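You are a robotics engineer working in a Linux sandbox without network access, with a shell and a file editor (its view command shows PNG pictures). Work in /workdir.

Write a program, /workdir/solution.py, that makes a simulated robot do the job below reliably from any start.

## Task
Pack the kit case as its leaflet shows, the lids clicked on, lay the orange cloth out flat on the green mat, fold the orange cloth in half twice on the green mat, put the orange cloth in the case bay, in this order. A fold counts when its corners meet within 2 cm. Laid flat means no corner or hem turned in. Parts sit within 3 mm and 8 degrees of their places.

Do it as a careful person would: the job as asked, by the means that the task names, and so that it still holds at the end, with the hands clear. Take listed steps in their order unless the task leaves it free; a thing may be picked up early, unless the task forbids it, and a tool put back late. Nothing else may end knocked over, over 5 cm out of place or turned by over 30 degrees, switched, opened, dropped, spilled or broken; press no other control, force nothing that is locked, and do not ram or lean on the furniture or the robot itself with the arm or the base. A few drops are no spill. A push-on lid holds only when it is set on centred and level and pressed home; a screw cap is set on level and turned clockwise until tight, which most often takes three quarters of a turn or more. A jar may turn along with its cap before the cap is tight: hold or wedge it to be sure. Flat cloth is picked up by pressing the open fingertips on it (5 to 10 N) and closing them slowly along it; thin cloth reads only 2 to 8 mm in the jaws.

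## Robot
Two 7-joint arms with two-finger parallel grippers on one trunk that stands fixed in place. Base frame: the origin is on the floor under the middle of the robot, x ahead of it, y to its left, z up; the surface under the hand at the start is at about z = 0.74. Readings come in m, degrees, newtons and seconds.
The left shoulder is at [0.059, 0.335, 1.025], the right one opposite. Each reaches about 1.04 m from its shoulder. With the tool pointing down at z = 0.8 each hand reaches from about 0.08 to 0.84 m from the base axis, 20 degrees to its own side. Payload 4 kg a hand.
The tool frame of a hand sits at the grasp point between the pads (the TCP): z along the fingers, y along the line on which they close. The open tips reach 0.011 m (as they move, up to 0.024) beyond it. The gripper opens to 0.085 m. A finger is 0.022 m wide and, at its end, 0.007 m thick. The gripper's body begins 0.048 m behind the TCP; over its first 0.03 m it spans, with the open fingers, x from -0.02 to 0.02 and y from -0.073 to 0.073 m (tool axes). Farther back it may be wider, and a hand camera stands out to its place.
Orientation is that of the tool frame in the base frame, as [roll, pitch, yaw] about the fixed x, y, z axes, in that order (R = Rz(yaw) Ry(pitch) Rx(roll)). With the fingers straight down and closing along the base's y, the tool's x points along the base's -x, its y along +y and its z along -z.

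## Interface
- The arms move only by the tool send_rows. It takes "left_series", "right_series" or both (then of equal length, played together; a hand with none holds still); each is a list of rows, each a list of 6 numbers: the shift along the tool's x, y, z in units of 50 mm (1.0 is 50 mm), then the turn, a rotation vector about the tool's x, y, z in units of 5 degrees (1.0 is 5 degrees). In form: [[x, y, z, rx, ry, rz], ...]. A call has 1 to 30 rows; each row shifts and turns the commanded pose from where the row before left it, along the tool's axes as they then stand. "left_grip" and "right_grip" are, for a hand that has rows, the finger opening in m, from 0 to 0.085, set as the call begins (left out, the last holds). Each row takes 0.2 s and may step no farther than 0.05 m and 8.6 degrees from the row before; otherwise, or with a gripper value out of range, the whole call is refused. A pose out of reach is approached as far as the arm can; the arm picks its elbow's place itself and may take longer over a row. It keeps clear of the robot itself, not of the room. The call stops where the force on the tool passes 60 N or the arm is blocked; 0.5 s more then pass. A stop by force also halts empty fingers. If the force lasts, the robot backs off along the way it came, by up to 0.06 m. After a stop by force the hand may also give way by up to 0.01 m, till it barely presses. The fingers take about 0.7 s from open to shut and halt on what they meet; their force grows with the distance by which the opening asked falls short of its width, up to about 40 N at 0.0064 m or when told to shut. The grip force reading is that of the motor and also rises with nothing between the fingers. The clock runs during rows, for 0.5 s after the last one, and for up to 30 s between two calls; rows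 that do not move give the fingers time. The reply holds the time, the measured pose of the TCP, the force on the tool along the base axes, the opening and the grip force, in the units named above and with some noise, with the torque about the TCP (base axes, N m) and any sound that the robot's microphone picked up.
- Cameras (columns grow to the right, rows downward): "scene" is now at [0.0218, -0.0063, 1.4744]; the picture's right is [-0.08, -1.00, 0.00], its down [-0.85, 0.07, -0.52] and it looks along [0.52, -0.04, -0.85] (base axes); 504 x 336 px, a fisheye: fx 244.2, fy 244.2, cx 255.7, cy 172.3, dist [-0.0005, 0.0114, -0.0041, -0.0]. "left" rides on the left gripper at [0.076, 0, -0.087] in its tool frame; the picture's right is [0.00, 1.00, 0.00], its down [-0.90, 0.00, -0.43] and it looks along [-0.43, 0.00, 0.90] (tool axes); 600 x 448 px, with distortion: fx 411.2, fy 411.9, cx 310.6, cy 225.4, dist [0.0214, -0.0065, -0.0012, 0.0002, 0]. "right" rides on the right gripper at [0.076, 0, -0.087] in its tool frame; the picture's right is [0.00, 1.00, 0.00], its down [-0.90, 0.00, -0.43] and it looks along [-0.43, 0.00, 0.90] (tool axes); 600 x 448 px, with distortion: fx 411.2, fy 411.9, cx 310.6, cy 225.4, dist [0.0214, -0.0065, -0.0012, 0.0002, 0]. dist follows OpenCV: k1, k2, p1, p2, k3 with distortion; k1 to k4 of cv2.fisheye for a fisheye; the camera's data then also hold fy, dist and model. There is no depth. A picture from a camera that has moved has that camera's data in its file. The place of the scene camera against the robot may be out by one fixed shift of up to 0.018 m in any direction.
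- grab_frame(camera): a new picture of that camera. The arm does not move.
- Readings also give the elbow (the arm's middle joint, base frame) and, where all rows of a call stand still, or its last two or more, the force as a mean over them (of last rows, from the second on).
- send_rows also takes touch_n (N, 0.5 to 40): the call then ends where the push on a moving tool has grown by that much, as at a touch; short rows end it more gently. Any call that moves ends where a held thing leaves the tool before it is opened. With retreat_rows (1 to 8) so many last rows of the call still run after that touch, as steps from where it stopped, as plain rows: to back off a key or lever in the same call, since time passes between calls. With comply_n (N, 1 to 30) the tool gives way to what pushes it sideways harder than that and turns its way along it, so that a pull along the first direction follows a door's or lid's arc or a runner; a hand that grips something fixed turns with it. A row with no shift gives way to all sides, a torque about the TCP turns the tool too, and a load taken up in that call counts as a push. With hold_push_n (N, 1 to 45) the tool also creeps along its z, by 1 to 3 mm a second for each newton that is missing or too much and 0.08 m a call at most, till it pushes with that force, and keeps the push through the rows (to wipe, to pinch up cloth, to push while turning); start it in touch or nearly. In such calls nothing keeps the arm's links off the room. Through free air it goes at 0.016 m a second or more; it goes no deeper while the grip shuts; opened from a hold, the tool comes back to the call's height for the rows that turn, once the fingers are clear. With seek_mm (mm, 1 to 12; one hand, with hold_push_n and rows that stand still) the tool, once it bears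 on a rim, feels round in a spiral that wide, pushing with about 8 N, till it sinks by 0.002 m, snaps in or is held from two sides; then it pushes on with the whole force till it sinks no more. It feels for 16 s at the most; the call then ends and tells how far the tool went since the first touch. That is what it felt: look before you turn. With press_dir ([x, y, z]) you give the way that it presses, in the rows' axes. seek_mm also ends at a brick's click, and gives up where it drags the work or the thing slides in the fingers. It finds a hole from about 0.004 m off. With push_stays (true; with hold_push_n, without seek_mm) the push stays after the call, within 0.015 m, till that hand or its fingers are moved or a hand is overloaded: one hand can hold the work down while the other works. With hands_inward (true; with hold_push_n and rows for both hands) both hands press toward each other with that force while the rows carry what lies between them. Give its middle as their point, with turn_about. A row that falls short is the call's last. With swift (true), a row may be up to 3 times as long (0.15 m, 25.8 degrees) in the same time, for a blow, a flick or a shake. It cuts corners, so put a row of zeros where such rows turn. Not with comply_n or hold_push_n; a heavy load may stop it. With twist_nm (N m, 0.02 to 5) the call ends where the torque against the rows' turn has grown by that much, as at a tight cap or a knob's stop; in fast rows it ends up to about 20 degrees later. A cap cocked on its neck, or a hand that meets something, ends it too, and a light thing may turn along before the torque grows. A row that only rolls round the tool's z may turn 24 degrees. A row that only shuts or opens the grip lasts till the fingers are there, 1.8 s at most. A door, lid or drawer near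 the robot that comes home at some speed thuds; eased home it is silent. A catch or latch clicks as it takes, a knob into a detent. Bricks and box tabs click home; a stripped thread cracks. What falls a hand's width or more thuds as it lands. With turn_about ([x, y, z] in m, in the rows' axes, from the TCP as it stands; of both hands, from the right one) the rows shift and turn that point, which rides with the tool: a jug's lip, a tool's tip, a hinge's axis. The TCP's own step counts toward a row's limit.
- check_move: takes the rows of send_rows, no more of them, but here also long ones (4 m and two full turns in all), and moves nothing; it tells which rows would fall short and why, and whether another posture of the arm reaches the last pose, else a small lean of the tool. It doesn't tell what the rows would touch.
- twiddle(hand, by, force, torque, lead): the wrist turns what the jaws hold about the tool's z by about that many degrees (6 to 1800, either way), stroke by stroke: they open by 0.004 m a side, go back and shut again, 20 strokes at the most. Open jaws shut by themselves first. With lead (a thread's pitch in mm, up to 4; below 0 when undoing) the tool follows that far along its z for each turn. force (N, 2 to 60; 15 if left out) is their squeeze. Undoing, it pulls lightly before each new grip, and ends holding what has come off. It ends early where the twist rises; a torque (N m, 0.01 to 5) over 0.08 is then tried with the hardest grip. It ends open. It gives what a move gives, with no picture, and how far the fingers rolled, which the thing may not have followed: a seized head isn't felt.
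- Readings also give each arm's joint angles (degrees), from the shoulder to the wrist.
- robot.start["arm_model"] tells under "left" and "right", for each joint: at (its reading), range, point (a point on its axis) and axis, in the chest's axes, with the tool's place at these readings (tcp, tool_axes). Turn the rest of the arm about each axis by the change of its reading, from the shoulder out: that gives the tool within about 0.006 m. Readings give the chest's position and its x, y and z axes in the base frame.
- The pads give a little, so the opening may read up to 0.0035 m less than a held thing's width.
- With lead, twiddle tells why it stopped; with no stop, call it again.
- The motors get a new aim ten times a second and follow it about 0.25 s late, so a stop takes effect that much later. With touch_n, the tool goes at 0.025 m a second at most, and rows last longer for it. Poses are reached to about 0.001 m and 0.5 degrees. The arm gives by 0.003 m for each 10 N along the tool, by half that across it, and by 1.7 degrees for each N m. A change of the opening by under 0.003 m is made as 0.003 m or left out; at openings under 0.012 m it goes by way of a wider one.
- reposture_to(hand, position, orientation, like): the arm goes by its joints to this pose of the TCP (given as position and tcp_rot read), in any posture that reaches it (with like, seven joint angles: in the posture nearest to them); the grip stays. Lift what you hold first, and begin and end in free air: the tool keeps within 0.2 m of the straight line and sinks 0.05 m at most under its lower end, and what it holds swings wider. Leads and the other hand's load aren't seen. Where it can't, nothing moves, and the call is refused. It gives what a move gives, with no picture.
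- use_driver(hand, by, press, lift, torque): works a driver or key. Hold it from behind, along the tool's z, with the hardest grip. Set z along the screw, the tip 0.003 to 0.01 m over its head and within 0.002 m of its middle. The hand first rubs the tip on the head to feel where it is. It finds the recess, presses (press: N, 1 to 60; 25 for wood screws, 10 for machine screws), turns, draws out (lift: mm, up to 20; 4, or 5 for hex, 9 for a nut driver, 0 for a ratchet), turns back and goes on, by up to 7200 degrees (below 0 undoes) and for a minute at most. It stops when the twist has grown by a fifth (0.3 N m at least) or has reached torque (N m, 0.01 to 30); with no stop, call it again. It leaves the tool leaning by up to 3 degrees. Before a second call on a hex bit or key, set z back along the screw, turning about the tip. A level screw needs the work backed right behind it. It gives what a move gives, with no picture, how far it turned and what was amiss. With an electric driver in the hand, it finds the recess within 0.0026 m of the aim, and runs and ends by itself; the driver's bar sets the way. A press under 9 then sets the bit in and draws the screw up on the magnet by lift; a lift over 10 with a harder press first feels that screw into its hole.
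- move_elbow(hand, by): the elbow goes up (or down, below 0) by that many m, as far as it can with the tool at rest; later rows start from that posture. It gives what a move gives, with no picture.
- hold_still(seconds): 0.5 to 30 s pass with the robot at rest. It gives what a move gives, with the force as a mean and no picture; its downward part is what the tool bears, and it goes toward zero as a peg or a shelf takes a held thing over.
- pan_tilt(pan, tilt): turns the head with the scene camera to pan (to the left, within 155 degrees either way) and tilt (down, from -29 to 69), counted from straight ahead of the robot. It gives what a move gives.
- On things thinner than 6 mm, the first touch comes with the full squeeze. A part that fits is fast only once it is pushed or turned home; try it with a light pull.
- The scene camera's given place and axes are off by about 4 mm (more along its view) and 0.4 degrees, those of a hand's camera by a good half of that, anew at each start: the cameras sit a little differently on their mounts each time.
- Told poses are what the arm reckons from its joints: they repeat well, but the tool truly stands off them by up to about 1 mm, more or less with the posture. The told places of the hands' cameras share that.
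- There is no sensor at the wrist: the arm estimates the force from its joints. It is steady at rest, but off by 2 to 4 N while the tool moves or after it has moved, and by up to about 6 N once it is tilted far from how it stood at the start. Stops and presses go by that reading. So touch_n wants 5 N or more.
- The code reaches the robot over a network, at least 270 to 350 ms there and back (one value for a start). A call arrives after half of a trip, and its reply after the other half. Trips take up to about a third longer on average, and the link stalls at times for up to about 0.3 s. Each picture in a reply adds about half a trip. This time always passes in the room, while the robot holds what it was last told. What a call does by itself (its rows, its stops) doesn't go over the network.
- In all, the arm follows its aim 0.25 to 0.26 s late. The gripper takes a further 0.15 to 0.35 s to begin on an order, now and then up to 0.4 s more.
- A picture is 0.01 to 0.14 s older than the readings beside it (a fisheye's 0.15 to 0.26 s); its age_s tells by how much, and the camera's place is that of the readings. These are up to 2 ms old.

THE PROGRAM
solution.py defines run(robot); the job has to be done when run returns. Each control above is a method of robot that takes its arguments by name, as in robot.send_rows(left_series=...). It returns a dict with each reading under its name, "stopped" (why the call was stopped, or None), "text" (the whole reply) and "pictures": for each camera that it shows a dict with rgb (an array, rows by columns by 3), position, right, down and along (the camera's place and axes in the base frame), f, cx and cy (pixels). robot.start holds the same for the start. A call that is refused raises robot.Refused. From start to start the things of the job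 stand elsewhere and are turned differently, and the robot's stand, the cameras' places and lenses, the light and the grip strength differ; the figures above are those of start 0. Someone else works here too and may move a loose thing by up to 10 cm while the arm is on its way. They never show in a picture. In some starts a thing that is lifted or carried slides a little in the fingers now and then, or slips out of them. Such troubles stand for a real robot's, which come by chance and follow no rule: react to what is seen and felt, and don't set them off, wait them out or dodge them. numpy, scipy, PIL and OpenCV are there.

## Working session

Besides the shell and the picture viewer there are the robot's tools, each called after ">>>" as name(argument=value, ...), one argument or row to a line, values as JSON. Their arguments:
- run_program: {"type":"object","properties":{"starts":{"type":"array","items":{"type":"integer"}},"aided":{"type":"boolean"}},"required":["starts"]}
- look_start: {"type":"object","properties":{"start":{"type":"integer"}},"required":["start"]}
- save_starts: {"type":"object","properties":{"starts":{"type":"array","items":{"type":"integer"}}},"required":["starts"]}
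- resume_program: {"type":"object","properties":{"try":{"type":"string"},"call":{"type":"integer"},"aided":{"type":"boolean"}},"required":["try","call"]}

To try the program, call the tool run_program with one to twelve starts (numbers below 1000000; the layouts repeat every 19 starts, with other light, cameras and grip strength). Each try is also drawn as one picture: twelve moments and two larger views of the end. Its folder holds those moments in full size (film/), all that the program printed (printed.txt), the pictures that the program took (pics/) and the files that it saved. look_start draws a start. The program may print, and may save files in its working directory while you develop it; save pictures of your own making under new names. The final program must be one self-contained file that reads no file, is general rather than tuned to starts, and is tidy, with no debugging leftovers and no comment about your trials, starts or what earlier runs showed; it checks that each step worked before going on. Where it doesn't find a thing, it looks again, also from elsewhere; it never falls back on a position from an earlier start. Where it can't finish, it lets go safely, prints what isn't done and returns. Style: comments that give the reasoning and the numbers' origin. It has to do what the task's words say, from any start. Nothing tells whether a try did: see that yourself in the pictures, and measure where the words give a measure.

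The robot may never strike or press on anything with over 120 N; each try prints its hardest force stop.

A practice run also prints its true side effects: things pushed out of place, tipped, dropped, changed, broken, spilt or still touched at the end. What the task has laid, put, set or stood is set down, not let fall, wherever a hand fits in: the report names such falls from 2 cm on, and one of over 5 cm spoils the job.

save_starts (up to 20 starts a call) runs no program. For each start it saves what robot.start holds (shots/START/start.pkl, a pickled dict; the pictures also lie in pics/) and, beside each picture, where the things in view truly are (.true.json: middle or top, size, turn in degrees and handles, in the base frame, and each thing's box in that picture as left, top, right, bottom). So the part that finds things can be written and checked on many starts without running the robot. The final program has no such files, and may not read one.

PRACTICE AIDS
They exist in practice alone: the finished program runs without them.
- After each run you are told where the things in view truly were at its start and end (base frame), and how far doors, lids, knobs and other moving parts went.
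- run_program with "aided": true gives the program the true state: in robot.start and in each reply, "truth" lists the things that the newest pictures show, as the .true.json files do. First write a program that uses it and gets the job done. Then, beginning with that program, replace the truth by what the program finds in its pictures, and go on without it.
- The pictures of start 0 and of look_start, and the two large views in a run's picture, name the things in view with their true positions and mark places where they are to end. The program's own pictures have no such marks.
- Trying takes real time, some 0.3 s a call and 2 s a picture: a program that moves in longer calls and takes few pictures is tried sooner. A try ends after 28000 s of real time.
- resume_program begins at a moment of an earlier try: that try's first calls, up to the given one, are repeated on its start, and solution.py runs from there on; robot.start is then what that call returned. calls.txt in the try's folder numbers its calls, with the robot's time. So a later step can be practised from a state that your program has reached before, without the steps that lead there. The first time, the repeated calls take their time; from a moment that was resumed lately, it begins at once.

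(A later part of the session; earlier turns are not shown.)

```bash
cd /workdir; wc -l src/*.py; cat src/40_cloth.py
```

```text
   63 src/00_head.py
  193 src/10_motion.py
  249 src/20_vision.py
  201 src/25_things.py
   75 src/28_eyes.py
  261 src/30_kit.py
  126 src/35_outline.py
  593 src/40_cloth.py
   30 src/90_main.py
 1791 total
# ---------------------------------------------------------------------------------- handling the cloth

JAWS = 0.046                                # less cloth between the pads may be too stiff to buckle up
BITE = 0.040                                # from a corner to the pinch; nearer, its tip would stay curled
PRESS = 9                                   # newtons on the cloth while the jaws close
FIRM = 12                                   # the same on two layers: friction has to buckle the lower too
GIVE = 0.0006                               # metres that the hand must rise to shed a newton of that push
RIDGE = 0.0014, 0.02                        # what the jaws read on a ridge of cloth; a bare hem reads less
BOTH_LAYERS = 0.0034                        # a ridge of one layer reads up to 3 mm, one of two 4 to 6
TENT = 0.045                                # a slope of 1 in 3 lifts the lower layer into the other jaws
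INSET = 0.016                               # hem to the middle of a finger, which is 22 mm wide
NARROW = CLOTH[0] / 4 - 0.020               # half the spacing of the hands on the folded cloth
FOLDED = vec(CLOTH[1], CLOTH[0] / 2), CLOTH / 2     # its size after each fold
FLAP = 0.027                                # so much of the folded cloth is taken into the jaws
CREASE = 50                                 # degrees by which a fold is bent back to keep it raised
BACK = 18                                   # the lean at which the bend takes as much from either half
CAMERAS_OUT = {'left': 270, 'right': -270}  # hands side by side, jaws closing along x
CAMERAS_AHEAD = {'left': 180, 'right': -180}    # jaws closing along the line between the hands


class Cloth:
    """Spreads, folds and stows the cloth.  All three use one move: pinch it at two points, let it
    hang from them so that its own weight straightens it, and lay it down trailing behind them.
    """

    def __init__(self, arms, eyes, mat, kit):
        self.arms, self.eyes, self.mat, self.kit = arms, eyes, mat, kit
        self.edge = mat[0] - MAT[0] / 2 - 0.015         # the bench ends just before the mat
        self.plan = Plan((self.edge, mat[1] - 0.32), mat + vec(0.30, 0.32), 0.001)
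        self.missed = []                                # corners that could not be pinched
        self.folds = 0
        self.off_mat = False
        self.start_afresh()

    @property
    def case(self):
        return self.kit.case

    def start_afresh(self, draped=()):
        """Forget what was tried.  Sides and corners are noted by their inward bearings."""
        self.draped, self.last_gain, self.best_area = list(draped), 0, 0

    # ---- looking

    def outline(self, views, plan):
        return Outline(views, [view.colour('cloth') * ~self.case.covers(view) for view in views], plan)

    def look(self):
        """From over the mat, and from further places while some or all of the cloth is out of view."""
        self.arms.rise(HANDS, 0.82)
        self.arms.move({'left': self.arms.rest('left'), 'right': self.eyes.above('right', self.mat)},
                       dict.fromkeys(HANDS, WIDE), speed=0.24, settle=1)
        self.arms.keep_posture('left')
        views, outline = [self.eyes.look('right')], None
        for shift in ((-0.12, -0.12), (-0.12, 0.12), (0.08, 0)):
            place = self.mat + shift
            with contextlib.suppress(Trouble):
                outline = self.outline(views, self.plan)
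                hidden = outline.points[outline.cut_off & (outline.points[:, 0] > self.edge + 0.005)]
                if not len(hidden):
                    break
                place = np.clip(hidden[len(hidden) // 2], self.mat - 0.12, self.mat + 0.12)
            views.append(self.eyes.overhead('right', place))
        return outline or self.outline(views, self.plan)

    def on_mat(self, sheet):
        corners = sheet.xy + turned(rectangle(sheet.size), sheet.yaw)
        return (abs(corners - self.mat) < MAT / 2).all()

    @staticmethod
    def neat(sheet, size):
        """Halves that miss each other by 2 cm add 1 cm to the size, and the outline reads 2 mm large.

        A fold that stands up takes away from the size.
        """
        excess = sheet.size - 0.002 - size
        return sheet.flaw < 0.015 and -0.008 < excess[0] < 0.008 and -0.025 < excess[1] < 0.008

    # ---- moves

    def press_on(self, spots, opening, force=PRESS, clear=0.02):
        self.arms.move({hand: shifted(p, z=clear) for hand, p in spots.items()},
                       dict.fromkeys(spots, opening), speed=0.12)
        for hand, p in spots.items():
            self.arms.go(hand, shifted(p, z=-0.01), speed=0.025, touch_n=5)
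        self.keep_pressing(spots, force)

    def keep_pressing(self, hands, force=PRESS):
        self.arms.play({hand: [self.arms.pose(hand)] * 3 for hand in hands}, hold_push_n=force)

    def lift_and_shut(self, hands):
        self.arms.move({hand: shifted(self.arms.pose(hand), z=0.015) for hand in hands},
                       dict.fromkeys(hands, 0), speed=0.05)

    def holds(self, hands):
        return all(RIDGE[0] < self.arms.width(hand) < RIDGE[1] for hand in hands)

    def check_hold(self, hands):
        if not self.holds(hands):
            raise Trouble('the cloth is not in the jaws')

    def squeeze(self, hands, force):
        """Shut on several layers.  Fingers that drag on the bench stall short of the inner ones,
        so the push is taken off first.  Any stop does that too, and more would lift them off.
        """
        arms = self.arms
        arms.move({hand: shifted(arms.pose(hand), z=GIVE * force + 0.004) for hand in hands},
                  speed=0.02, settle=1, slips=0)
        arms.hold(dict.fromkeys(hands, 0), 2)
        say('GRIP', [arms.width(hand) for hand in hands])

    def undo(self, hands):
        """A bad pinch is opened under pressure, which smooths it out."""
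        self.keep_pressing(hands)
        self.arms.hold(dict.fromkeys(hands, JAWS + 0.004), 3, hold_push_n=PRESS)
        raise Trouble('the pinch did not take the cloth rightly')

    def pinch(self, spots):
        """Press on the cloth and close along it.  The slow closing leaves the grip loose, so the
        last of it is a plain one.
        """
        self.press_on(spots, JAWS)
        self.arms.hold(dict.fromkeys(spots, 0.009), 2, hold_push_n=PRESS)
        self.arms.hold(dict.fromkeys(spots, 0), 2)
        say('GRIP', [self.arms.width(hand) for hand in spots])
        if not self.holds(spots):
            self.undo(spots)
        self.lift_and_shut(spots)
        self.check_hold(spots)

    def pinch_both_layers(self, spots):
        """At the hems the lower layer lies flat, and would slide aside rather than buckle up.

        At the fold it cannot.  So the right hand pinches there first and draws the line up into
        a tent, against the left fingers that pin its other end.  These then close on both layers.
        """
        arms = self.arms
        self.press_on(spots if PINNED else {'right': spots['right']}, JAWS, FIRM)
        arms.hold({'right': 0.014}, 2, hold_push_n=FIRM)
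        self.squeeze(['right'], FIRM)
        if not self.holds(['right']):
            self.undo(HANDS)
        right, line = arms.pose('right'), spots['left'][:2] - spots['right'][:2]
        for height in (TENT, TENT + 0.02, TENT + 0.04):
            if PINNED: arms.play({'left': [arms.pose('left')] * 2}, hold_push_n=FIRM, push_stays=True)
            # The ridge's crest, 15 mm up in the jaws, goes on an arc about the pinned end.
            inward = 1 - np.sqrt(1 - ((height + 0.015) / norm(line)) ** 2)
            arms.go('right', shifted(right, inward * line, height), speed=0.08, settle=1)
            if not PINNED: self.press_on({'left': shifted(spots['left'], -0.004 * unit(line))}, JAWS, FIRM)
            say('PIC', 'tent')
            arms.hold({'left': 0.014}, 2, hold_push_n=FIRM)
            say('PIC', 'closed')
            self.squeeze(['left'], FIRM)
            self.lift_and_shut(['left'])
            say('GRIP', 'lifted', [arms.width(hand) for hand in HANDS])
            if BOTH_LAYERS < arms.width('left') or height > TENT + 0.03:
                break
            say('PIC', 'thin')
            arms.go('left', shifted(arms.pose('left'), z=-0.03), speed=0.025, touch_n=5)
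            self.keep_pressing(['left'])
            arms.hold({'left': JAWS + 0.002}, 3, hold_push_n=PRESS)
        self.check_hold(HANDS)

    def come_over(self, at, opening):
        """To 6 cm over a pair of spots.  at(z, wider) gives it; the hands come in wide apart."""
        self.arms.move({hand: reachable(hand, p) for hand, p in at(0.89, 0.035).items()},
                       dict.fromkeys(HANDS, opening), speed=0.24)
        line = unit((at(TABLE, 0)['left'] - at(TABLE, 0)['right'])[:2])
        spots = {hand: reachable(hand, p, line if opening else None) for hand, p in at(TABLE, 0).items()}
        self.arms.move({hand: reachable(hand, shifted(p, z=0.06)) for hand, p in spots.items()})
        return spots

    def let_go(self, hands=HANDS):
        arms = self.arms
        arms.hold({hand: np.clip(arms.width(hand), 0.03, WIDE) for hand in hands}, 2)
        arms.move({hand: reachable(hand, shifted(arms.pose(hand), (0.01, 0), 0.075)) for hand in hands}, speed=0.1)

    @staticmethod
    def pair(xy, z, half, across=90, tilt=0, yaws=CAMERAS_OUT):
        """The hands at the ends of a level bar that points from the right one to the left one.

        They turn with the bar, and tilt away from each other to make room for their wrists.
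        """
        way = heading(across)
        return {hand: pose(xy + SIDE[hand] * half * way, z, yaws[hand] + across - 90, -SIDE[hand] * lean * way)
                for hand, lean in zip(HANDS, np.broadcast_to(tilt, 2))}

    @staticmethod
    def room_tilt(half):
        """The tilt that keeps two grippers apart, however they are turned."""
        return np.interp(half, [0.05, 0.07], [18, 10])

    def carry(self, *stops, speed=0.15, settle=0, **options):
        """Through these pairs of poses.  The bar turns about its middle, so it keeps its length."""
        def as_bar(pair):
            left, right = pair['left'], pair['right']
            span = left[:2] - right[:2]
            return vec(*(left + right)[:2] / 2, 90 + wrap(bearing(span) - 90), norm(span) / 2, *left[2:], *right[2:])

        def as_pair(bar):
            end = bar[3] * heading(bar[2])
            return {'left': reachable('left', vec(*bar[:2] + end, *bar[4:8])),
                    'right': reachable('right', vec(*bar[:2] - end, *bar[8:]))}

        path = [{hand: self.arms.pose(hand) for hand in HANDS}]
        for first, last in itertools.pairwise(map(as_bar, path + list(stops))):
            fine = [as_pair(first + share * (last - first)) for share in np.linspace(0, 1, 7)]
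            count = max(sum(rows_between(a[hand], b[hand], speed) for a, b in itertools.pairwise(fine))
                        for hand in HANDS)
            path += [as_pair(first + share * (last - first))
                     for share in np.linspace(0, 1, max(int(np.ceil(count)), 1) + 1)[1:]]
        path = path[1:] + path[-1:] * settle
        return self.arms.play({hand: [pair[hand] for pair in path] for hand in HANDS}, **options)

    def past_edge(self, y, half, tilt, yaws=CAMERAS_OUT):
        """The pair of poses at x past the bench's edge, with the fingers pointing back or ahead."""
        def at(x, z, lean=0, half=half):
            pair = self.pair(vec(self.edge + x, y), z, half, 90, tilt, yaws)
            return {hand: reachable(hand, p + vec(0, 0, 0, 0, lean, 0), vec(1, 0) if lean else None)
                    for hand, p in pair.items()}

        return at

    def draw_over_edge(self, at, hang, end, lean=0):
        """Hang the cloth before the bench and draw it up over the edge, which strokes it flat."""
        self.check_hold(HANDS)
        self.carry(at(-0.04, TABLE + hang + 0.015, lean))
        self.carry(at(-0.04, min(TABLE + hang / 3 + 0.015, 0.85), lean), at(0.035, 0.778, lean), speed=0.14)
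        self.carry(at(end - 0.015, 0.765, lean), speed=0.12)

    def slide(self, outline, xy, across, stops):
        """Press on the cloth at two points of the line through xy, and slide xy through the stops.

        Shut fingertips grip the cloth better than the mat does, so it goes along with them.  A stop
        is a place and the line's bearing there.  On the way the fingers part a little, against ripples.
        """
        offset, half = outline.chord(xy, across)
        half = np.clip(half, 0.06, 0.105)
        tilt = np.interp(half, [0.06, 0.10], [15, 0])

        def at(xy, across, z, wider):
            return self.pair(xy + offset * heading(across), z, half + wider, across, tilt, CAMERAS_AHEAD)

        self.press_on(self.come_over(functools.partial(at, xy, across), 0), 0)
        for count, stop in enumerate(stops, 1):
            self.carry(at(*stop, TABLE, 0.003 * count), speed=0.07, settle=1, hold_push_n=PRESS)
        self.arms.rise(HANDS, 0.82, speed=0.1)

    # ---- spreading

    @staticmethod
    def grip_on(hand, corner, depth):
        """Where to pinch a corner: best along its bisector.  Both fingers have to touch, so the hand
        can lean only about the line on which they close; it is turned where that would not reach.
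        """
        def grip(turn):
            yaw = 180 * SIDE[hand] + wrap(CAMERAS_OUT[hand] + corner.inward + turn - 180)
            p = pose(corner.xy + depth * heading(corner.inward), TABLE, yaw)
            if yaw_room(hand, p) < 20:
                p[3] -= 180 * np.sign(p[3] - 180 * SIDE[hand])
            return reachable(hand, p, along=heading(p[3]))

        return min(map(grip, (0, 30, -30, 60, -60, 90)), key=lambda p: max(norm(p[4:]), 15))

    def choose_corners(self, outline, laid):
        """The two points most likely to be the ends of one side, one for each hand."""
        corners = [corner for corner in outline.corners() if self.case.distance(corner.xy) > 0.03]
        if len(corners) < 2:
            raise Trouble('the cloth shows no two corners')
        if laid:
            # What hung lowest came over the edge last, and the lowest point is always a corner.
            corners.sort(key=lambda corner: corner.xy[0])
            corners[0] = corners[0]._replace(score=0.5 + corners[0].score / 2)

        @functools.cache
        def promise(hand, index):
            corner = corners[index]
            misses = sum(norm(corner.xy - place) < 0.025 for place in self.missed)
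            lean = norm(reachable(hand, pose(corner.xy, TABLE, 0))[4:])
            return corner.score * 0.4 ** misses / (1 + (lean / 22) ** 4)

        def worth(indices):
            left, right = (corners[index] for index in indices)
< truncated lines 294-310 >
...se by, since each pinch draws the cloth along."""
        for depth in (BITE, BITE + 0.008):
            self.arms.rise([hand], TABLE + 0.075)
            view = self.eyes.look_from(hand, shifted(self.grip_on(hand, corner, depth), z=0.085), JAWS)
            near = self.outline([view], Plan(corner.xy - 0.09, corner.xy + 0.09, 0.0005))
            # A corner half hidden by a finger is not made out; then the nearest hem will do.
            hem = corner._replace(xy=near.points[np.argmin(norm(near.points - corner.xy))], score=0.08)
            found = max([hem, *near.corners()],
                        key=lambda found: found.score / (1 + (norm(found.xy - corner.xy) / 0.025) ** 2))
            if norm(found.xy - corner.xy) > 0.07:
                break
            corner = found
            say('CORNER', hand, corner.xy.round(4), round(corner.inward), round(corner.score, 2))
            with contextlib.suppress(Trouble):
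                return self.pinch({hand: self.grip_on(hand, corner, depth)})
            self.let_go([hand])
        self.missed.append(corner.xy)
        raise Trouble(f'the {hand} hand did not get its corner')

    def spread(self, corners):
        """Take two corners, pull the hem between them taut and lay the cloth from the edge on."""
        arms = self.arms

        def span():
            return arms.pose('left')[:2] - arms.pose('right')[:2]

        self.take_corner('right', corners['right'])
        here = arms.pose('right')
        toward = corners['left'].xy - here[:2]
        # To make room the hand leans away; a step aside would drag the other corner along.
        lean = np.interp(norm(toward), [0.13, 0.28], [38, 0]) * unit(unit(toward) + vec(0, 0.5))
        arms.go('right', reachable('right', pose(here[:2], here[2], here[3], lean)))
        self.take_corner('left', corners['left'])
        self.missed = []
        turn = wrap(90 - bearing(span()))
        yaws = {hand: SIDE[hand] * np.clip(SIDE[hand] * (arms.pose(hand)[3] + turn), 60, 275) for hand in HANDS}
        middle, half = vec(self.edge + 0.12, self.mat[1]), norm(span()) / 2

        def aloft(half):
            return self.pair(middle, TABLE + CLOTH[0] + 0.015, half, 90, self.room_tilt(half) + 3, yaws)

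        self.carry({hand: shifted(arms.pose(hand), z=0.07) for hand in HANDS},
                   aloft(max(half - 0.003, 0.05)), settle=1)
        self.check_hold(HANDS)
        self.carry(aloft(norm(CLOTH) / 2 - 0.012), speed=0.015, touch_n=5)
        half = norm(span()) / 2 - 0.001
        say('SPAN', round(2 * half, 3), [arms.width(hand) for hand in HANDS], [round(y) for y in yaws.values()])
        # The wider it is held, the less of it hangs: the long side, down to 21 cm from a diagonal.
        end = 0.02 + np.interp(2 * half, [CLOTH[1], norm(CLOTH)], [CLOTH[0], 0.24])
        at = self.past_edge(middle[1], half, self.room_tilt(half), yaws)
        self.draw_over_edge(at, CLOTH[0], end)
        # Let go under tension, it would jump.
        self.carry(at(end, TABLE + 0.008, half=0.98 * half), speed=0.1, settle=1)
        self.let_go()
        self.start_afresh([0])

    def note_turn(self, angle):
        self.draped = [wrap(inward + angle) for inward in self.draped]

    def turn(self, outline, angle):
        """Turn the cloth about its middle and bring that to the mat's."""
        self.slide(outline, outline.middle, 90 - angle / 2, [(self.mat - vec(0.03, 0), 90 + angle / 2)])
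        self.note_turn(angle)

    def drape(self, outline, inward):
        """Push the near part over the bench's edge and draw it back, pinned down all the while.

        Hanging, whatever was turned in falls open, and the edge strokes it flat on the way back.
        """
        rear = ((outline.points - outline.middle) @ heading(inward)).max()
        back = self.edge + 0.045 + CLOTH[0] - 0.55 * rear
        self.draped.append(inward)
        self.slide(outline, outline.middle + 0.45 * rear * heading(inward), inward + 90,
                   [(vec(x, self.mat[1]), 90) for x in (self.edge + 0.03, back)])
        self.note_turn(-inward)

    def flatten(self, outline, sheet):
        """Take the next step toward a flat cloth.  False if none is needed."""
        def count(noted, flaw, within=45):
            return sum(abs(wrap(flaw.inward - inward)) < within for inward in noted)

        share = outline.area / CLOTH.prod()
        if share > self.best_area + 0.02:
            self.best_area, self.last_gain = share, max(len(self.draped) - 1, 0)
        sides, corners = outline.flaws(sheet)
        say('FLAWS', [(round(f.inward), round(f.missing * 1000)) for f in sides + corners], np.round(self.draped), self.last_gain)
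        # A blunt corner may be turned in.  If it stays so after a drape, it is only puckered.
        unproven = [corner.inward for corner in corners
                    if corner.missing > 0.007 and not count(self.draped, corner, 70) or corner.missing > 0.014]
        sides = [side for side in sides if (side.missing > 0.008 or count(unproven, side, 70))
                 and not count(self.draped[self.last_gain:], side)]
        if share > 0.54 and sides:
            inward = min(sides, key=lambda side: abs(side.inward) + 200 * count(self.draped, side)).inward
            if abs(inward) < 30:
                self.drape(outline, inward)
            else:
                self.turn(outline, -inward if abs(inward) < 110 else -90 * np.sign(inward))
        elif sheet.flaw > 0.02 or (sheet.size < CLOTH - 0.010).any():
            self.spread(self.choose_corners(outline, bool(self.draped)))
        elif abs(sheet.yaw) > 20 or not self.on_mat(sheet):
            self.turn(outline, -sheet.yaw)
        else:
            return False
        return True

    # ---- folding

    def topple(self, sweep=0.04, rise=0.004):
        """Open, and sweep the standing ridge over with the rear fingers."""
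        arms = self.arms
        arms.hold(dict.fromkeys(HANDS, 0.025), 2)
        arms.move({hand: reachable(hand, shifted(arms.pose(hand), (sweep, 0), rise), vec(1, 0)) for hand in HANDS},
                  speed=0.04)
        arms.rise(HANDS, 0.82)

    def fold_once(self, outline, sheet):
        """Lifted by its middle the cloth hangs in two equal halves, and is laid down so.

        The lower half goes the longer way round the bend at the fingertips and comes short by
        that.  Fingers that point back along the cloth make the bend, and so the loss, smaller.
        """
        hang, half = CLOTH[0] / 2, CLOTH[1] / 2 - INSET
        xy, across = outline.halving_line(sheet, sheet.yaw)
        self.pinch(self.come_over(lambda z, wider: self.pair(xy, z, half + wider, across), JAWS))
        self.folds = 1
        self.carry(self.pair(xy, TABLE + hang + 0.03, half, across))
        at = self.past_edge(self.mat[1] + 0.03, half, 0)
        self.draw_over_edge(at, hang, hang + 0.03, -35)
        self.carry(at(hang + 0.03, 0.755, -35), speed=0.08, settle=1)
        self.topple()

    def fold_again(self, outline, sheet):
        """The same with two layers.  The pinch kinks the outer one outward; the fingertips skim
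        the bench, which irons the kink out and leaves the pile snug.
        """
        hang, tilts = CLOTH[1] / 2, (15, 4)
        xy, across = outline.halving_line(sheet, sheet.yaw)
        right, left = vec(INSET, -INSET) + outline.crossings(xy, across)
        xy, half = xy + (left + right) / 2 * heading(across), (left - right) / 2
        self.pinch_both_layers(self.come_over(lambda z, wider: self.pair(xy, z, half + wider, across, tilts), JAWS))
        self.folds = 2
        say('PIC', 'pinched')
        self.carry(self.pair(xy, TABLE + hang + 0.03, half, across, tilts))
        at, end = self.past_edge(self.mat[1] + 0.05, half, tilts), max(hang + 0.05, 0.6 - self.edge)
        self.carry(at(-0.06, TABLE + hang + 0.015, -BACK))
        self.check_hold(HANDS)
        self.carry(at(-0.06, 0.753, -BACK), at(-0.02, 0.749, -BACK), speed=0.12)
        self.carry(at(0.02, 0.749, -BACK), at(end, 0.749, -BACK), speed=0.07, settle=1)
        say('PIC', 'laid')
        # Creased backward in slack jaws, the fold's edge stays a little raised for the next grip.
        self.arms.hold(dict.fromkeys(HANDS, 0.007), 3)
        self.carry(at(end, 0.749), at(end - 0.002, 0.7525, CREASE / 2), at(end - 0.003, 0.755, CREASE), settle=8)
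        say('PIC', 'creased')
        self.carry(at(end, 0.753))
        self.arms.move(at(end + 0.006, 0.757), dict.fromkeys(HANDS, 0.03), speed=0.03, settle=2)
        self.arms.rise(HANDS, 0.79, speed=0.08)
        say('PIC', 'clear')

    # ---- stowing

    def take_folded(self, sheet):
        """Take all four layers by the far edge, which is the fold.

        A pinch from both sides would lift the top layers only.  So the near fingers pin the pile
        down and stay, while the far ones plough under its edge: the hands follow the closing.
        """
        arms, across = self.arms, 90 + wrap(sheet.yaw - 90, 180)
        way, opening = heading(across - 90), FLAP + 0.009
        xy = sheet.xy + way * (CLOTH[1] / 2 - sheet.size[1] / 2 - FLAP + opening / 2)

        def at(z, wider):
            return {hand: p - vec(0, 0, 0, 0, *2 * way)
                    for hand, p in self.pair(xy, z, NARROW + wider, across, 6).items()}

        self.press_on(self.come_over(at, opening), opening)
        say('PIC', 'pinned')
        for width in np.linspace(opening, 0, 5)[1:]:
            arms.play({hand: [shifted(arms.pose(hand), -way * opening / 6)] for hand in HANDS},
                      dict.fromkeys(HANDS, width))
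            if 0.012 < width < 0.02: say('PIC', 'half')
        self.squeeze(HANDS, PRESS)
        if not self.holds(HANDS):
            self.topple(FLAP, 0.012)
            raise Trouble('the fingers did not get under the cloth')
        say('PIC', 'ploughed')
        self.carry(self.pair(xy - way * opening / 2, 0.90, NARROW, across, 6))
        say('PIC', 'hang')

    def stow(self, sheet):
        """Draw the folded cloth in over the lids.  Only its hem brushes them, which sets it trailing."""
        def at(x, z):
            return self.pair(self.case.at(vec(x, 0.003)), z, NARROW, 90 + self.case.yaw, 6)

        self.arms.park(['right'])
        self.kit.find_case()
        self.take_folded(sheet)
        self.off_mat = True
        self.carry(at(-0.145, 0.90))
        self.check_hold(HANDS)
        self.carry(at(-0.135, 0.862), at(-0.085, 0.858), at(-0.05, 0.835), at(-0.02, 0.81), speed=0.1)
        self.carry(at(0.015, 0.78), at(BAY_MIDDLE[0] + CLOTH[1] / 4 - FLAP, 0.757), speed=0.06, settle=1)
        self.topple(0.025, 0.012)
        say('PIC', 'bay')
        self.arms.park(['right'])

    def by_the_case(self):
        """The outline of the cloth on the case, whose wood has its hue but only half its saturation."""
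        self.arms.park(['right'])
        view = self.eyes.overhead('left', self.case.xy, WIDE)
        mask = cv2.morphologyEx(view.colour('cloth') * (view.saturation > 0.6), cv2.MORPH_OPEN, np.ones((5, 5)))
        return Outline([view], [mask], Plan(self.case.xy - 0.3, self.case.xy + 0.25, 0.001), TABLE + 0.015)

    def stowed(self, outline):
        sheet = outline.sheet()
        say('BAY', sheet.size.round(4), round(sheet.flaw, 4), (abs(self.case.local(outline.points) - BAY_MIDDLE) - BAY / 2).max(0).round(4))
        return ((abs(self.case.local(outline.points) - BAY_MIDDLE) < BAY / 2 + 0.003).all()
                and self.neat(sheet, CLOTH / 2))

    def fetch(self, outline):
        """Bring it back to the mat, by a spot that is well inside it and 5 cm clear of the woodwork."""
        xy = outline.plan.xy
        free = (abs(self.case.local(xy) - BAY_MIDDLE) < BAY / 2 - 0.05).all(-1) | (self.case.distance(xy) > 0.05)
        spot, depth = outline.plan.best(free * cv2.distanceTransform(outline.mask, cv2.DIST_L2, 3))
        if not depth:
            raise Trouble('the cloth lies where the fingers do not fit')
        grip = reachable('left', pose(spot, TABLE, 270 + self.case.yaw), heading(self.case.yaw + 90))
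        self.arms.go('left', shifted(grip, z=0.1), JAWS)
        self.pinch({'left': grip})
        self.put_down()

    def put_down(self):
        """Whatever hangs in a hand is laid on the mat before the fingers open."""
        arms = self.arms
        holding = [hand for hand in HANDS if 0.0005 < arms.width(hand) < 0.015]
        if any(arms.pose(hand)[2] > 0.785 or self.case.distance(arms.pose(hand)[:2]) < 0.1 for hand in holding):
            half = np.clip(norm(arms.pose('left')[:2] - arms.pose('right')[:2]) / 2,
                           0.05, 0.2 if len(holding) == 2 else 0.08)
            yaws, tilt = {hand: arms.pose(hand)[3] for hand in HANDS}, self.room_tilt(half)
            arms.rise(HANDS, 1.05)
            self.carry(self.pair(self.mat - vec(0.12, 0), 1.05, half, 90, tilt, yaws),
                       self.pair(self.mat + vec(0.10, 0), 0.76, half, 90, tilt, yaws))
        self.let_go()

    # ---- all of it

    def step(self):
        """Look, and do what comes after what is seen; a step that failed is thereby repeated.

        True once the cloth lies in the bay.
        """
        if self.off_mat:
            self.off_mat = False
            outline = self.by_the_case()
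            if self.folds == 2 and self.stowed(outline):
                return True
            if self.case.distance(outline.middle) < 0.1:
                say('STEP', 'fetch')
                self.fetch(outline)
        self.off_mat = True
        outline = self.look()
        self.off_mat = False
        sheet = outline.sheet()
        say('SHEET', round(outline.area / CLOTH.prod(), 3), sheet.xy.round(4), round(sheet.yaw, 1), sheet.size.round(4), round(sheet.flaw, 4))
        if self.folds and not (self.on_mat(sheet) and self.neat(sheet, FOLDED[self.folds - 1])):
            say('STEP', 'redo')
            self.folds = 0
            self.start_afresh([0])
        if self.folds == 2:
            self.stow(sheet)
        elif self.folds and abs(sheet.yaw) > 20:
            # Clockwise, which brings the loose corners to the hand that stands upright over the bay.
            self.turn(outline, -(sheet.yaw % 180) if abs(sheet.yaw) > 70 else -sheet.yaw)
        elif self.folds:
            self.fold_again(outline, sheet)
        elif not self.flatten(outline, sheet):
            self.fold_once(outline, sheet)
        return False

    def finish(self):
        """A round takes some 15 steps, so there is room for doing it all over twice."""
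        troubles = 0
        for _ in range(50):
            try:
                if self.step():
                    return
                troubles = 0
            except Trouble as trouble:
                say('TROUBLE', trouble)
                self.put_down()
                troubles += 1
                if troubles == 8:
                    raise
        raise Trouble('the cloth does not come right')
```

```bash
cd /workdir; cat src/00_head.py src/10_motion.py src/90_main.py; sed -n 290,312p src/40_cloth.py
```

```text
"""Pack the kit case, then lay the cloth flat, fold it twice and stow it in the case's bay.

Lengths are in metres, angles in degrees, all in the base frame.  The sizes of the things are
those of this kit and this cloth; where they are is always taken from the pictures.
"""
import contextlib
import functools
import itertools
from collections import namedtuple

import cv2
import numpy as np
from scipy.ndimage import gaussian_filter1d, maximum_filter1d
from scipy.optimize import least_squares
from scipy.spatial.transform import Rotation

TABLE = 0.74                                # height of the bench and of the thin mat on it
HANDS = ('left', 'right')
SIDE = {'left': 1, 'right': -1}


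class Trouble(Exception):
    """A step did not go as meant; whoever catches this looks again and repeats it."""


def vec(*values):
    return np.array(values, float)


def norm(v):
    return np.linalg.norm(v, axis=-1)


def unit(v):
    return v / max(norm(v), 1e-9)


def heading(angle):
    return vec(np.cos(np.radians(angle)), np.sin(np.radians(angle)))


def bearing(v):
    return np.degrees(np.arctan2(v[1], v[0]))


def wrap(angle, period=360):
    return (angle + period / 2) % period - period / 2


def turned(points, angle):
    c, s = heading(angle)
    return np.asarray(points) @ np.array([[c, s], [-s, c]])


def at_height(points, z):
    points = np.asarray(points, float)
    return np.concatenate([points, np.broadcast_to(z, points.shape[:-1])[..., None]], -1)


def circle(radius, count=36):
    return radius * heading(np.arange(count) * 360 / count).T


# ---------------------------------------------------------------------------------- motion
# A pose is (x, y, z, yaw, lean x, lean y).  x, y, z is the end of the shut fingers.  The hand
# camera stands out toward yaw + 180 and the jaws close along yaw + 90.  The lean tips the
# fingers from straight down toward that horizontal direction, by its length in degrees.

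TIP = 0.024                                 # the shut fingertips beyond the TCP
WRIST = 0.3335                              # fingertips to wrist centre, from the arm model
ARM = 0.26, 0.715                           # shoulder to wrist: the elbow allows 0.23 to 0.735
SHOULDER = {hand: vec(0.059, 0.335 * SIDE[hand], 1.025) for hand in HANDS}
FINGERS_DOWN = np.diag([-1.0, 1.0, -1.0])
WIDE = 0.085
ROW_TIME = 0.2
ELBOW_UP = [0, 15, 0, 90, 0, 70, 0]         # the posture with every roll joint in mid-range


def pose(xy, z, yaw, lean=(0, 0)):
    return vec(xy[0], xy[1], z, yaw, lean[0], lean[1])


def shifted(p, xy=(0, 0), z=0.0):
    return p + vec(xy[0], xy[1], z, 0, 0, 0)


def tool_frame(p):
    """The TCP's place and axes at a pose."""
    turn = Rotation.from_rotvec([p[5], -p[4], 0], degrees=True) \
        * Rotation.from_euler('z', p[3], degrees=True)
    axes = turn.as_matrix() @ FINGERS_DOWN
    return p[:3] - TIP * axes[:, 2], axes


def stretch_of(hand, p):
    return norm(p[:3] - WRIST * tool_frame(p)[1][:, 2] - SHOULDER[hand])


def reachable(hand, p, along=None):
    """The pose, leant from or to the shoulder (or along a given line) till the arm gets there."""
    p = p.copy()
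    away = unit((p[:3] - SHOULDER[hand])[:2])
    if along is not None:
        away = along * np.sign(along @ away)
    for _ in range(100):
        stretch = stretch_of(hand, p)
        if ARM[0] <= stretch <= ARM[1]:
            break
        p[4:] += 0.5 * away * np.sign(stretch - ARM[1])
    return p


def yaw_room(hand, p):
    """Degrees left before the last joint ends, which it does with the camera under the forearm."""
    middle = 180 * SIDE[hand] + bearing(p[:3] - SHOULDER[hand])
    return 170 - abs(p[3] - middle)


def rows_between(a, b, speed):
    """How many rows a move takes at that speed and at 8 degrees a row, just under the limit."""
    step = b - a
    travel = norm(step[:3]) + TIP * np.radians(norm(step[4:]))
    return max(travel / (speed * ROW_TIME), (abs(step[3]) + norm(step[4:])) / 8)


class Arms:
    """Moves the hands through poses.  Rows are worked out from the pose last read."""

    def __init__(self, robot):
        self.robot = robot
        self.readings = dict(robot.start)
        self.yaw = {hand: 0.0 for hand in HANDS}

    def frame(self, hand):
        turn = Rotation.from_euler('xyz', self.readings[hand + '_tcp_rot'], degrees=True)
        return vec(*self.readings[hand + '_position']), turn.as_matrix()

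    def pose(self, hand):
        tcp, axes = self.frame(hand)
        lean = unit(axes[:2, 2]) * np.degrees(np.arccos(np.clip(-axes[2, 2], -1, 1)))
        upright = Rotation.from_rotvec([-lean[1], lean[0], 0], degrees=True).as_matrix() @ axes
        yaw = self.yaw[hand] + wrap(bearing(-upright[:, 0]) - self.yaw[hand])
        return vec(*(tcp + TIP * axes[:, 2]), yaw, *lean)

    def width(self, hand):
        return self.readings[hand + '_grip_width']

    def push(self, hand):
        return vec(*self.readings[hand + '_contact_force'])

    def call(self, control, **arguments):
        try:
            reply = getattr(self.robot, control)(**arguments)
        except self.robot.Refused as refusal:
            raise Trouble(f'{control} was refused: {refusal}') from refusal
        self.readings.update(reply)
        return reply

    def play(self, paths, grips=None, slips=3, **options):
        """One row per pose.  Any stop but the touch that was asked for is trouble.

        A stop for a lost thing also comes when cloth merely settles in the jaws.  The move then
        goes on from the nearest pose, so many times; the jaws' reading tells afterwards which it was.
        """
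        series = {}
        for hand, path in paths.items():
            frames = [self.frame(hand)] + [tool_frame(p) for p in path]
            series[hand] = [
                [*(axes.T @ (next_tcp - tcp) / 0.05).round(6).tolist(),
                 *(Rotation.from_matrix(axes.T @ next_axes).as_rotvec(degrees=True) / 5)
                 .round(6).tolist()]
                for (tcp, axes), (next_tcp, next_axes) in zip(frames, frames[1:])]
        opening = {hand + '_grip': float(width) for hand, width in (grips or {}).items()}
        count = len(path)
        for first in range(0, count, 20):       # 20 rows turn less than half way round
            rows = {hand + '_series': series[hand][first:first + 20] for hand in paths}
            reply = self.call('send_rows', **rows, **opening, **options)
            opening = {}
            for hand in paths:
                self.yaw[hand] = self.pose(hand)[3]
            if 'left the tool' in (reply['stopped'] or ''):
                if not slips:
                    return reply
                row = min(range(first, min(first + 20, count)), key=lambda row: sum(
                    rows_between(self.pose(hand), paths[hand][row], 0.2) for hand in paths))
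                return self.play({hand: paths[hand][row:] for hand in paths}, grips, slips - 1, **options)
            if reply['stopped']:
                if 'as much as was asked' in reply['stopped']:
                    return reply
                raise Trouble(reply['stopped'])
            if 'out of reach' in reply['text']:
                raise Trouble('a hand fell short of its pose')
        return reply

    def move(self, targets, grips=None, speed=0.2, settle=0, **options):
        """Straight to the targets; then so many still rows."""
        starts = {hand: self.pose(hand) for hand in targets}
        count = max(1, *(rows_between(starts[hand], targets[hand], speed) for hand in targets))
        shares = [*np.linspace(0, 1, int(np.ceil(count)) + 1)[1:], *[1] * settle]
        paths = {hand: [starts[hand] + share * (targets[hand] - starts[hand]) for share in shares]
                 for hand in targets}
        return self.play(paths, grips, **options)

    def go(self, hand, target, grip=None, **options):
        return self.move({hand: target}, None if grip is None else {hand: grip}, **options)

    def trace(self, hand, stops, speed):
        """Through these poses without a halt."""
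        path = [self.pose(hand)]
        for stop in stops:
            path += list(np.linspace(path[-1], stop, int(rows_between(path[-1], stop, speed)) + 2)[1:])
        return self.play({hand: path[1:] + path[-1:]})

    def hold(self, grips, rows=1, **options):
        """Set the fingers with the hands standing still.  A gripper may be late to begin, so wait
        till each has come to its opening or squeezes something.
        """
        ways = {hand: np.sign(width - self.width(hand)) for hand, width in grips.items()}
        for order in (grips, None, None, None):
            before = {hand: self.width(hand) for hand in grips}
            self.play({hand: [self.pose(hand)] * rows for hand in grips}, order, **options)
            if all((width - self.width(hand)) * ways[hand] < 0.002
                   or self.readings[hand + '_finger_force'] > (8 if abs(self.width(hand) - before[hand]) < 0.001 else 25)
                   for hand, width in grips.items()):
                break

    def rise(self, hands, z, **options):
        """Straight up to a height, if not there yet."""
        poses = {hand: self.pose(hand) for hand in hands}
        targets = {hand: reachable(hand, shifted(p, z=z - p[2]))
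                   for hand, p in poses.items() if p[2] < z - 0.002}
        if targets:
            self.move(targets, **options)

    @staticmethod
    def rest(hand):
        """Beside the work, high above it and out of the other arm's way."""
        return pose((0.40, 0.40 * SIDE[hand]), 1.0, 180 * SIDE[hand])

    def park(self, hands):
        self.rise(hands, 0.88)
        self.move({hand: self.rest(hand) for hand in hands}, {hand: WIDE for hand in hands})

    def unwind(self, hand):
        """To the resting pose by the joints, which also puts the elbow in its best place."""
        tcp, _ = tool_frame(self.rest(hand))
        self.call('reposture_to', hand=hand, position=tcp.tolist(), orientation=[180, 0, 0],
                  like=ELBOW_UP)
        self.yaw[hand] = 180.0 * SIDE[hand]

    def keep_posture(self, hand):
        """The arm picks its elbow's place itself and may swing it right over.  Call this at rest."""
        if abs(self.readings[hand + '_joint angles'][2]) > 60:
            self.unwind(hand)


# ---------------------------------------------------------------------------------- the job

def run(robot):
    arms = Arms(robot)
    eyes = Eyes(arms)
    to_do = ['pack the kit', 'lay the cloth flat, fold it twice and put it in the bay',
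             'make sure that the parts still sit right']
    try:
        for hand in HANDS:
            arms.unwind(hand)
        mat, case, view = eyes.find_work()
        for hand in HANDS:
            mat = eyes.calibrate(hand, mat)
        kit = Kit(arms, eyes, case, view)
        kit.pack()
        to_do.pop(0)
        say('NOTE', 'PACKED')
        Cloth(arms, eyes, mat, kit).finish()
        to_do.pop(0)
        kit.recheck()
        to_do.pop(0)
    except Trouble as trouble:
        say('END', trouble)
        print(f'Stopped because {trouble}.  Not done: {"; ".join(to_do)}.')
    with contextlib.suppress(Trouble):
        arms.park(HANDS)
    if not to_do:
        print('The kit is packed and the folded cloth lies in the bay.')


            if length > 0.93 * run and any(-0.04 < length - side < 0.01 for side in CLOTH):
                return 2 * value
            # A long way round passes another corner, and at a notch two different hems cross.
            return value / (1 + (run / 0.28) ** 4) / (1 + (notch / 0.05) ** 2)

        best = max(itertools.permutations(range(len(corners)), 2), key=worth)
        say('PAIR', [(corners[i].xy.round(3), round(corners[i].inward), round(corners[i].score, 2)) for i in best], round(worth(best), 2))
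        return {hand: corners[index] for hand, index in zip(HANDS, best)}

    def take_corner(self, hand, corner):
        """Look at the corner from close by, since each pinch draws the cloth along."""
        for depth in (BITE, BITE + 0.008):
            self.arms.rise([hand], TABLE + 0.075)
            view = self.eyes.look_from(hand, shifted(self.grip_on(hand, corner, depth), z=0.085), JAWS)
            near = self.outline([view], Plan(corner.xy - 0.09, corner.xy + 0.09, 0.0005))
            # A corner half hidden by a finger is not made out; then the nearest hem will do.
            hem = corner._replace(xy=near.points[np.argmin(norm(near.points - corner.xy))], score=0.08)
            found = max([hem, *near.corners()],
                        key=lambda found: found.score / (1 + (norm(found.xy - corner.xy) / 0.025) ** 2))
            if norm(found.xy - corner.xy) > 0.07:
                break
            corner = found
            say('CORNER', hand, corner.xy.round(4), round(corner.inward), round(corner.score, 2))
```

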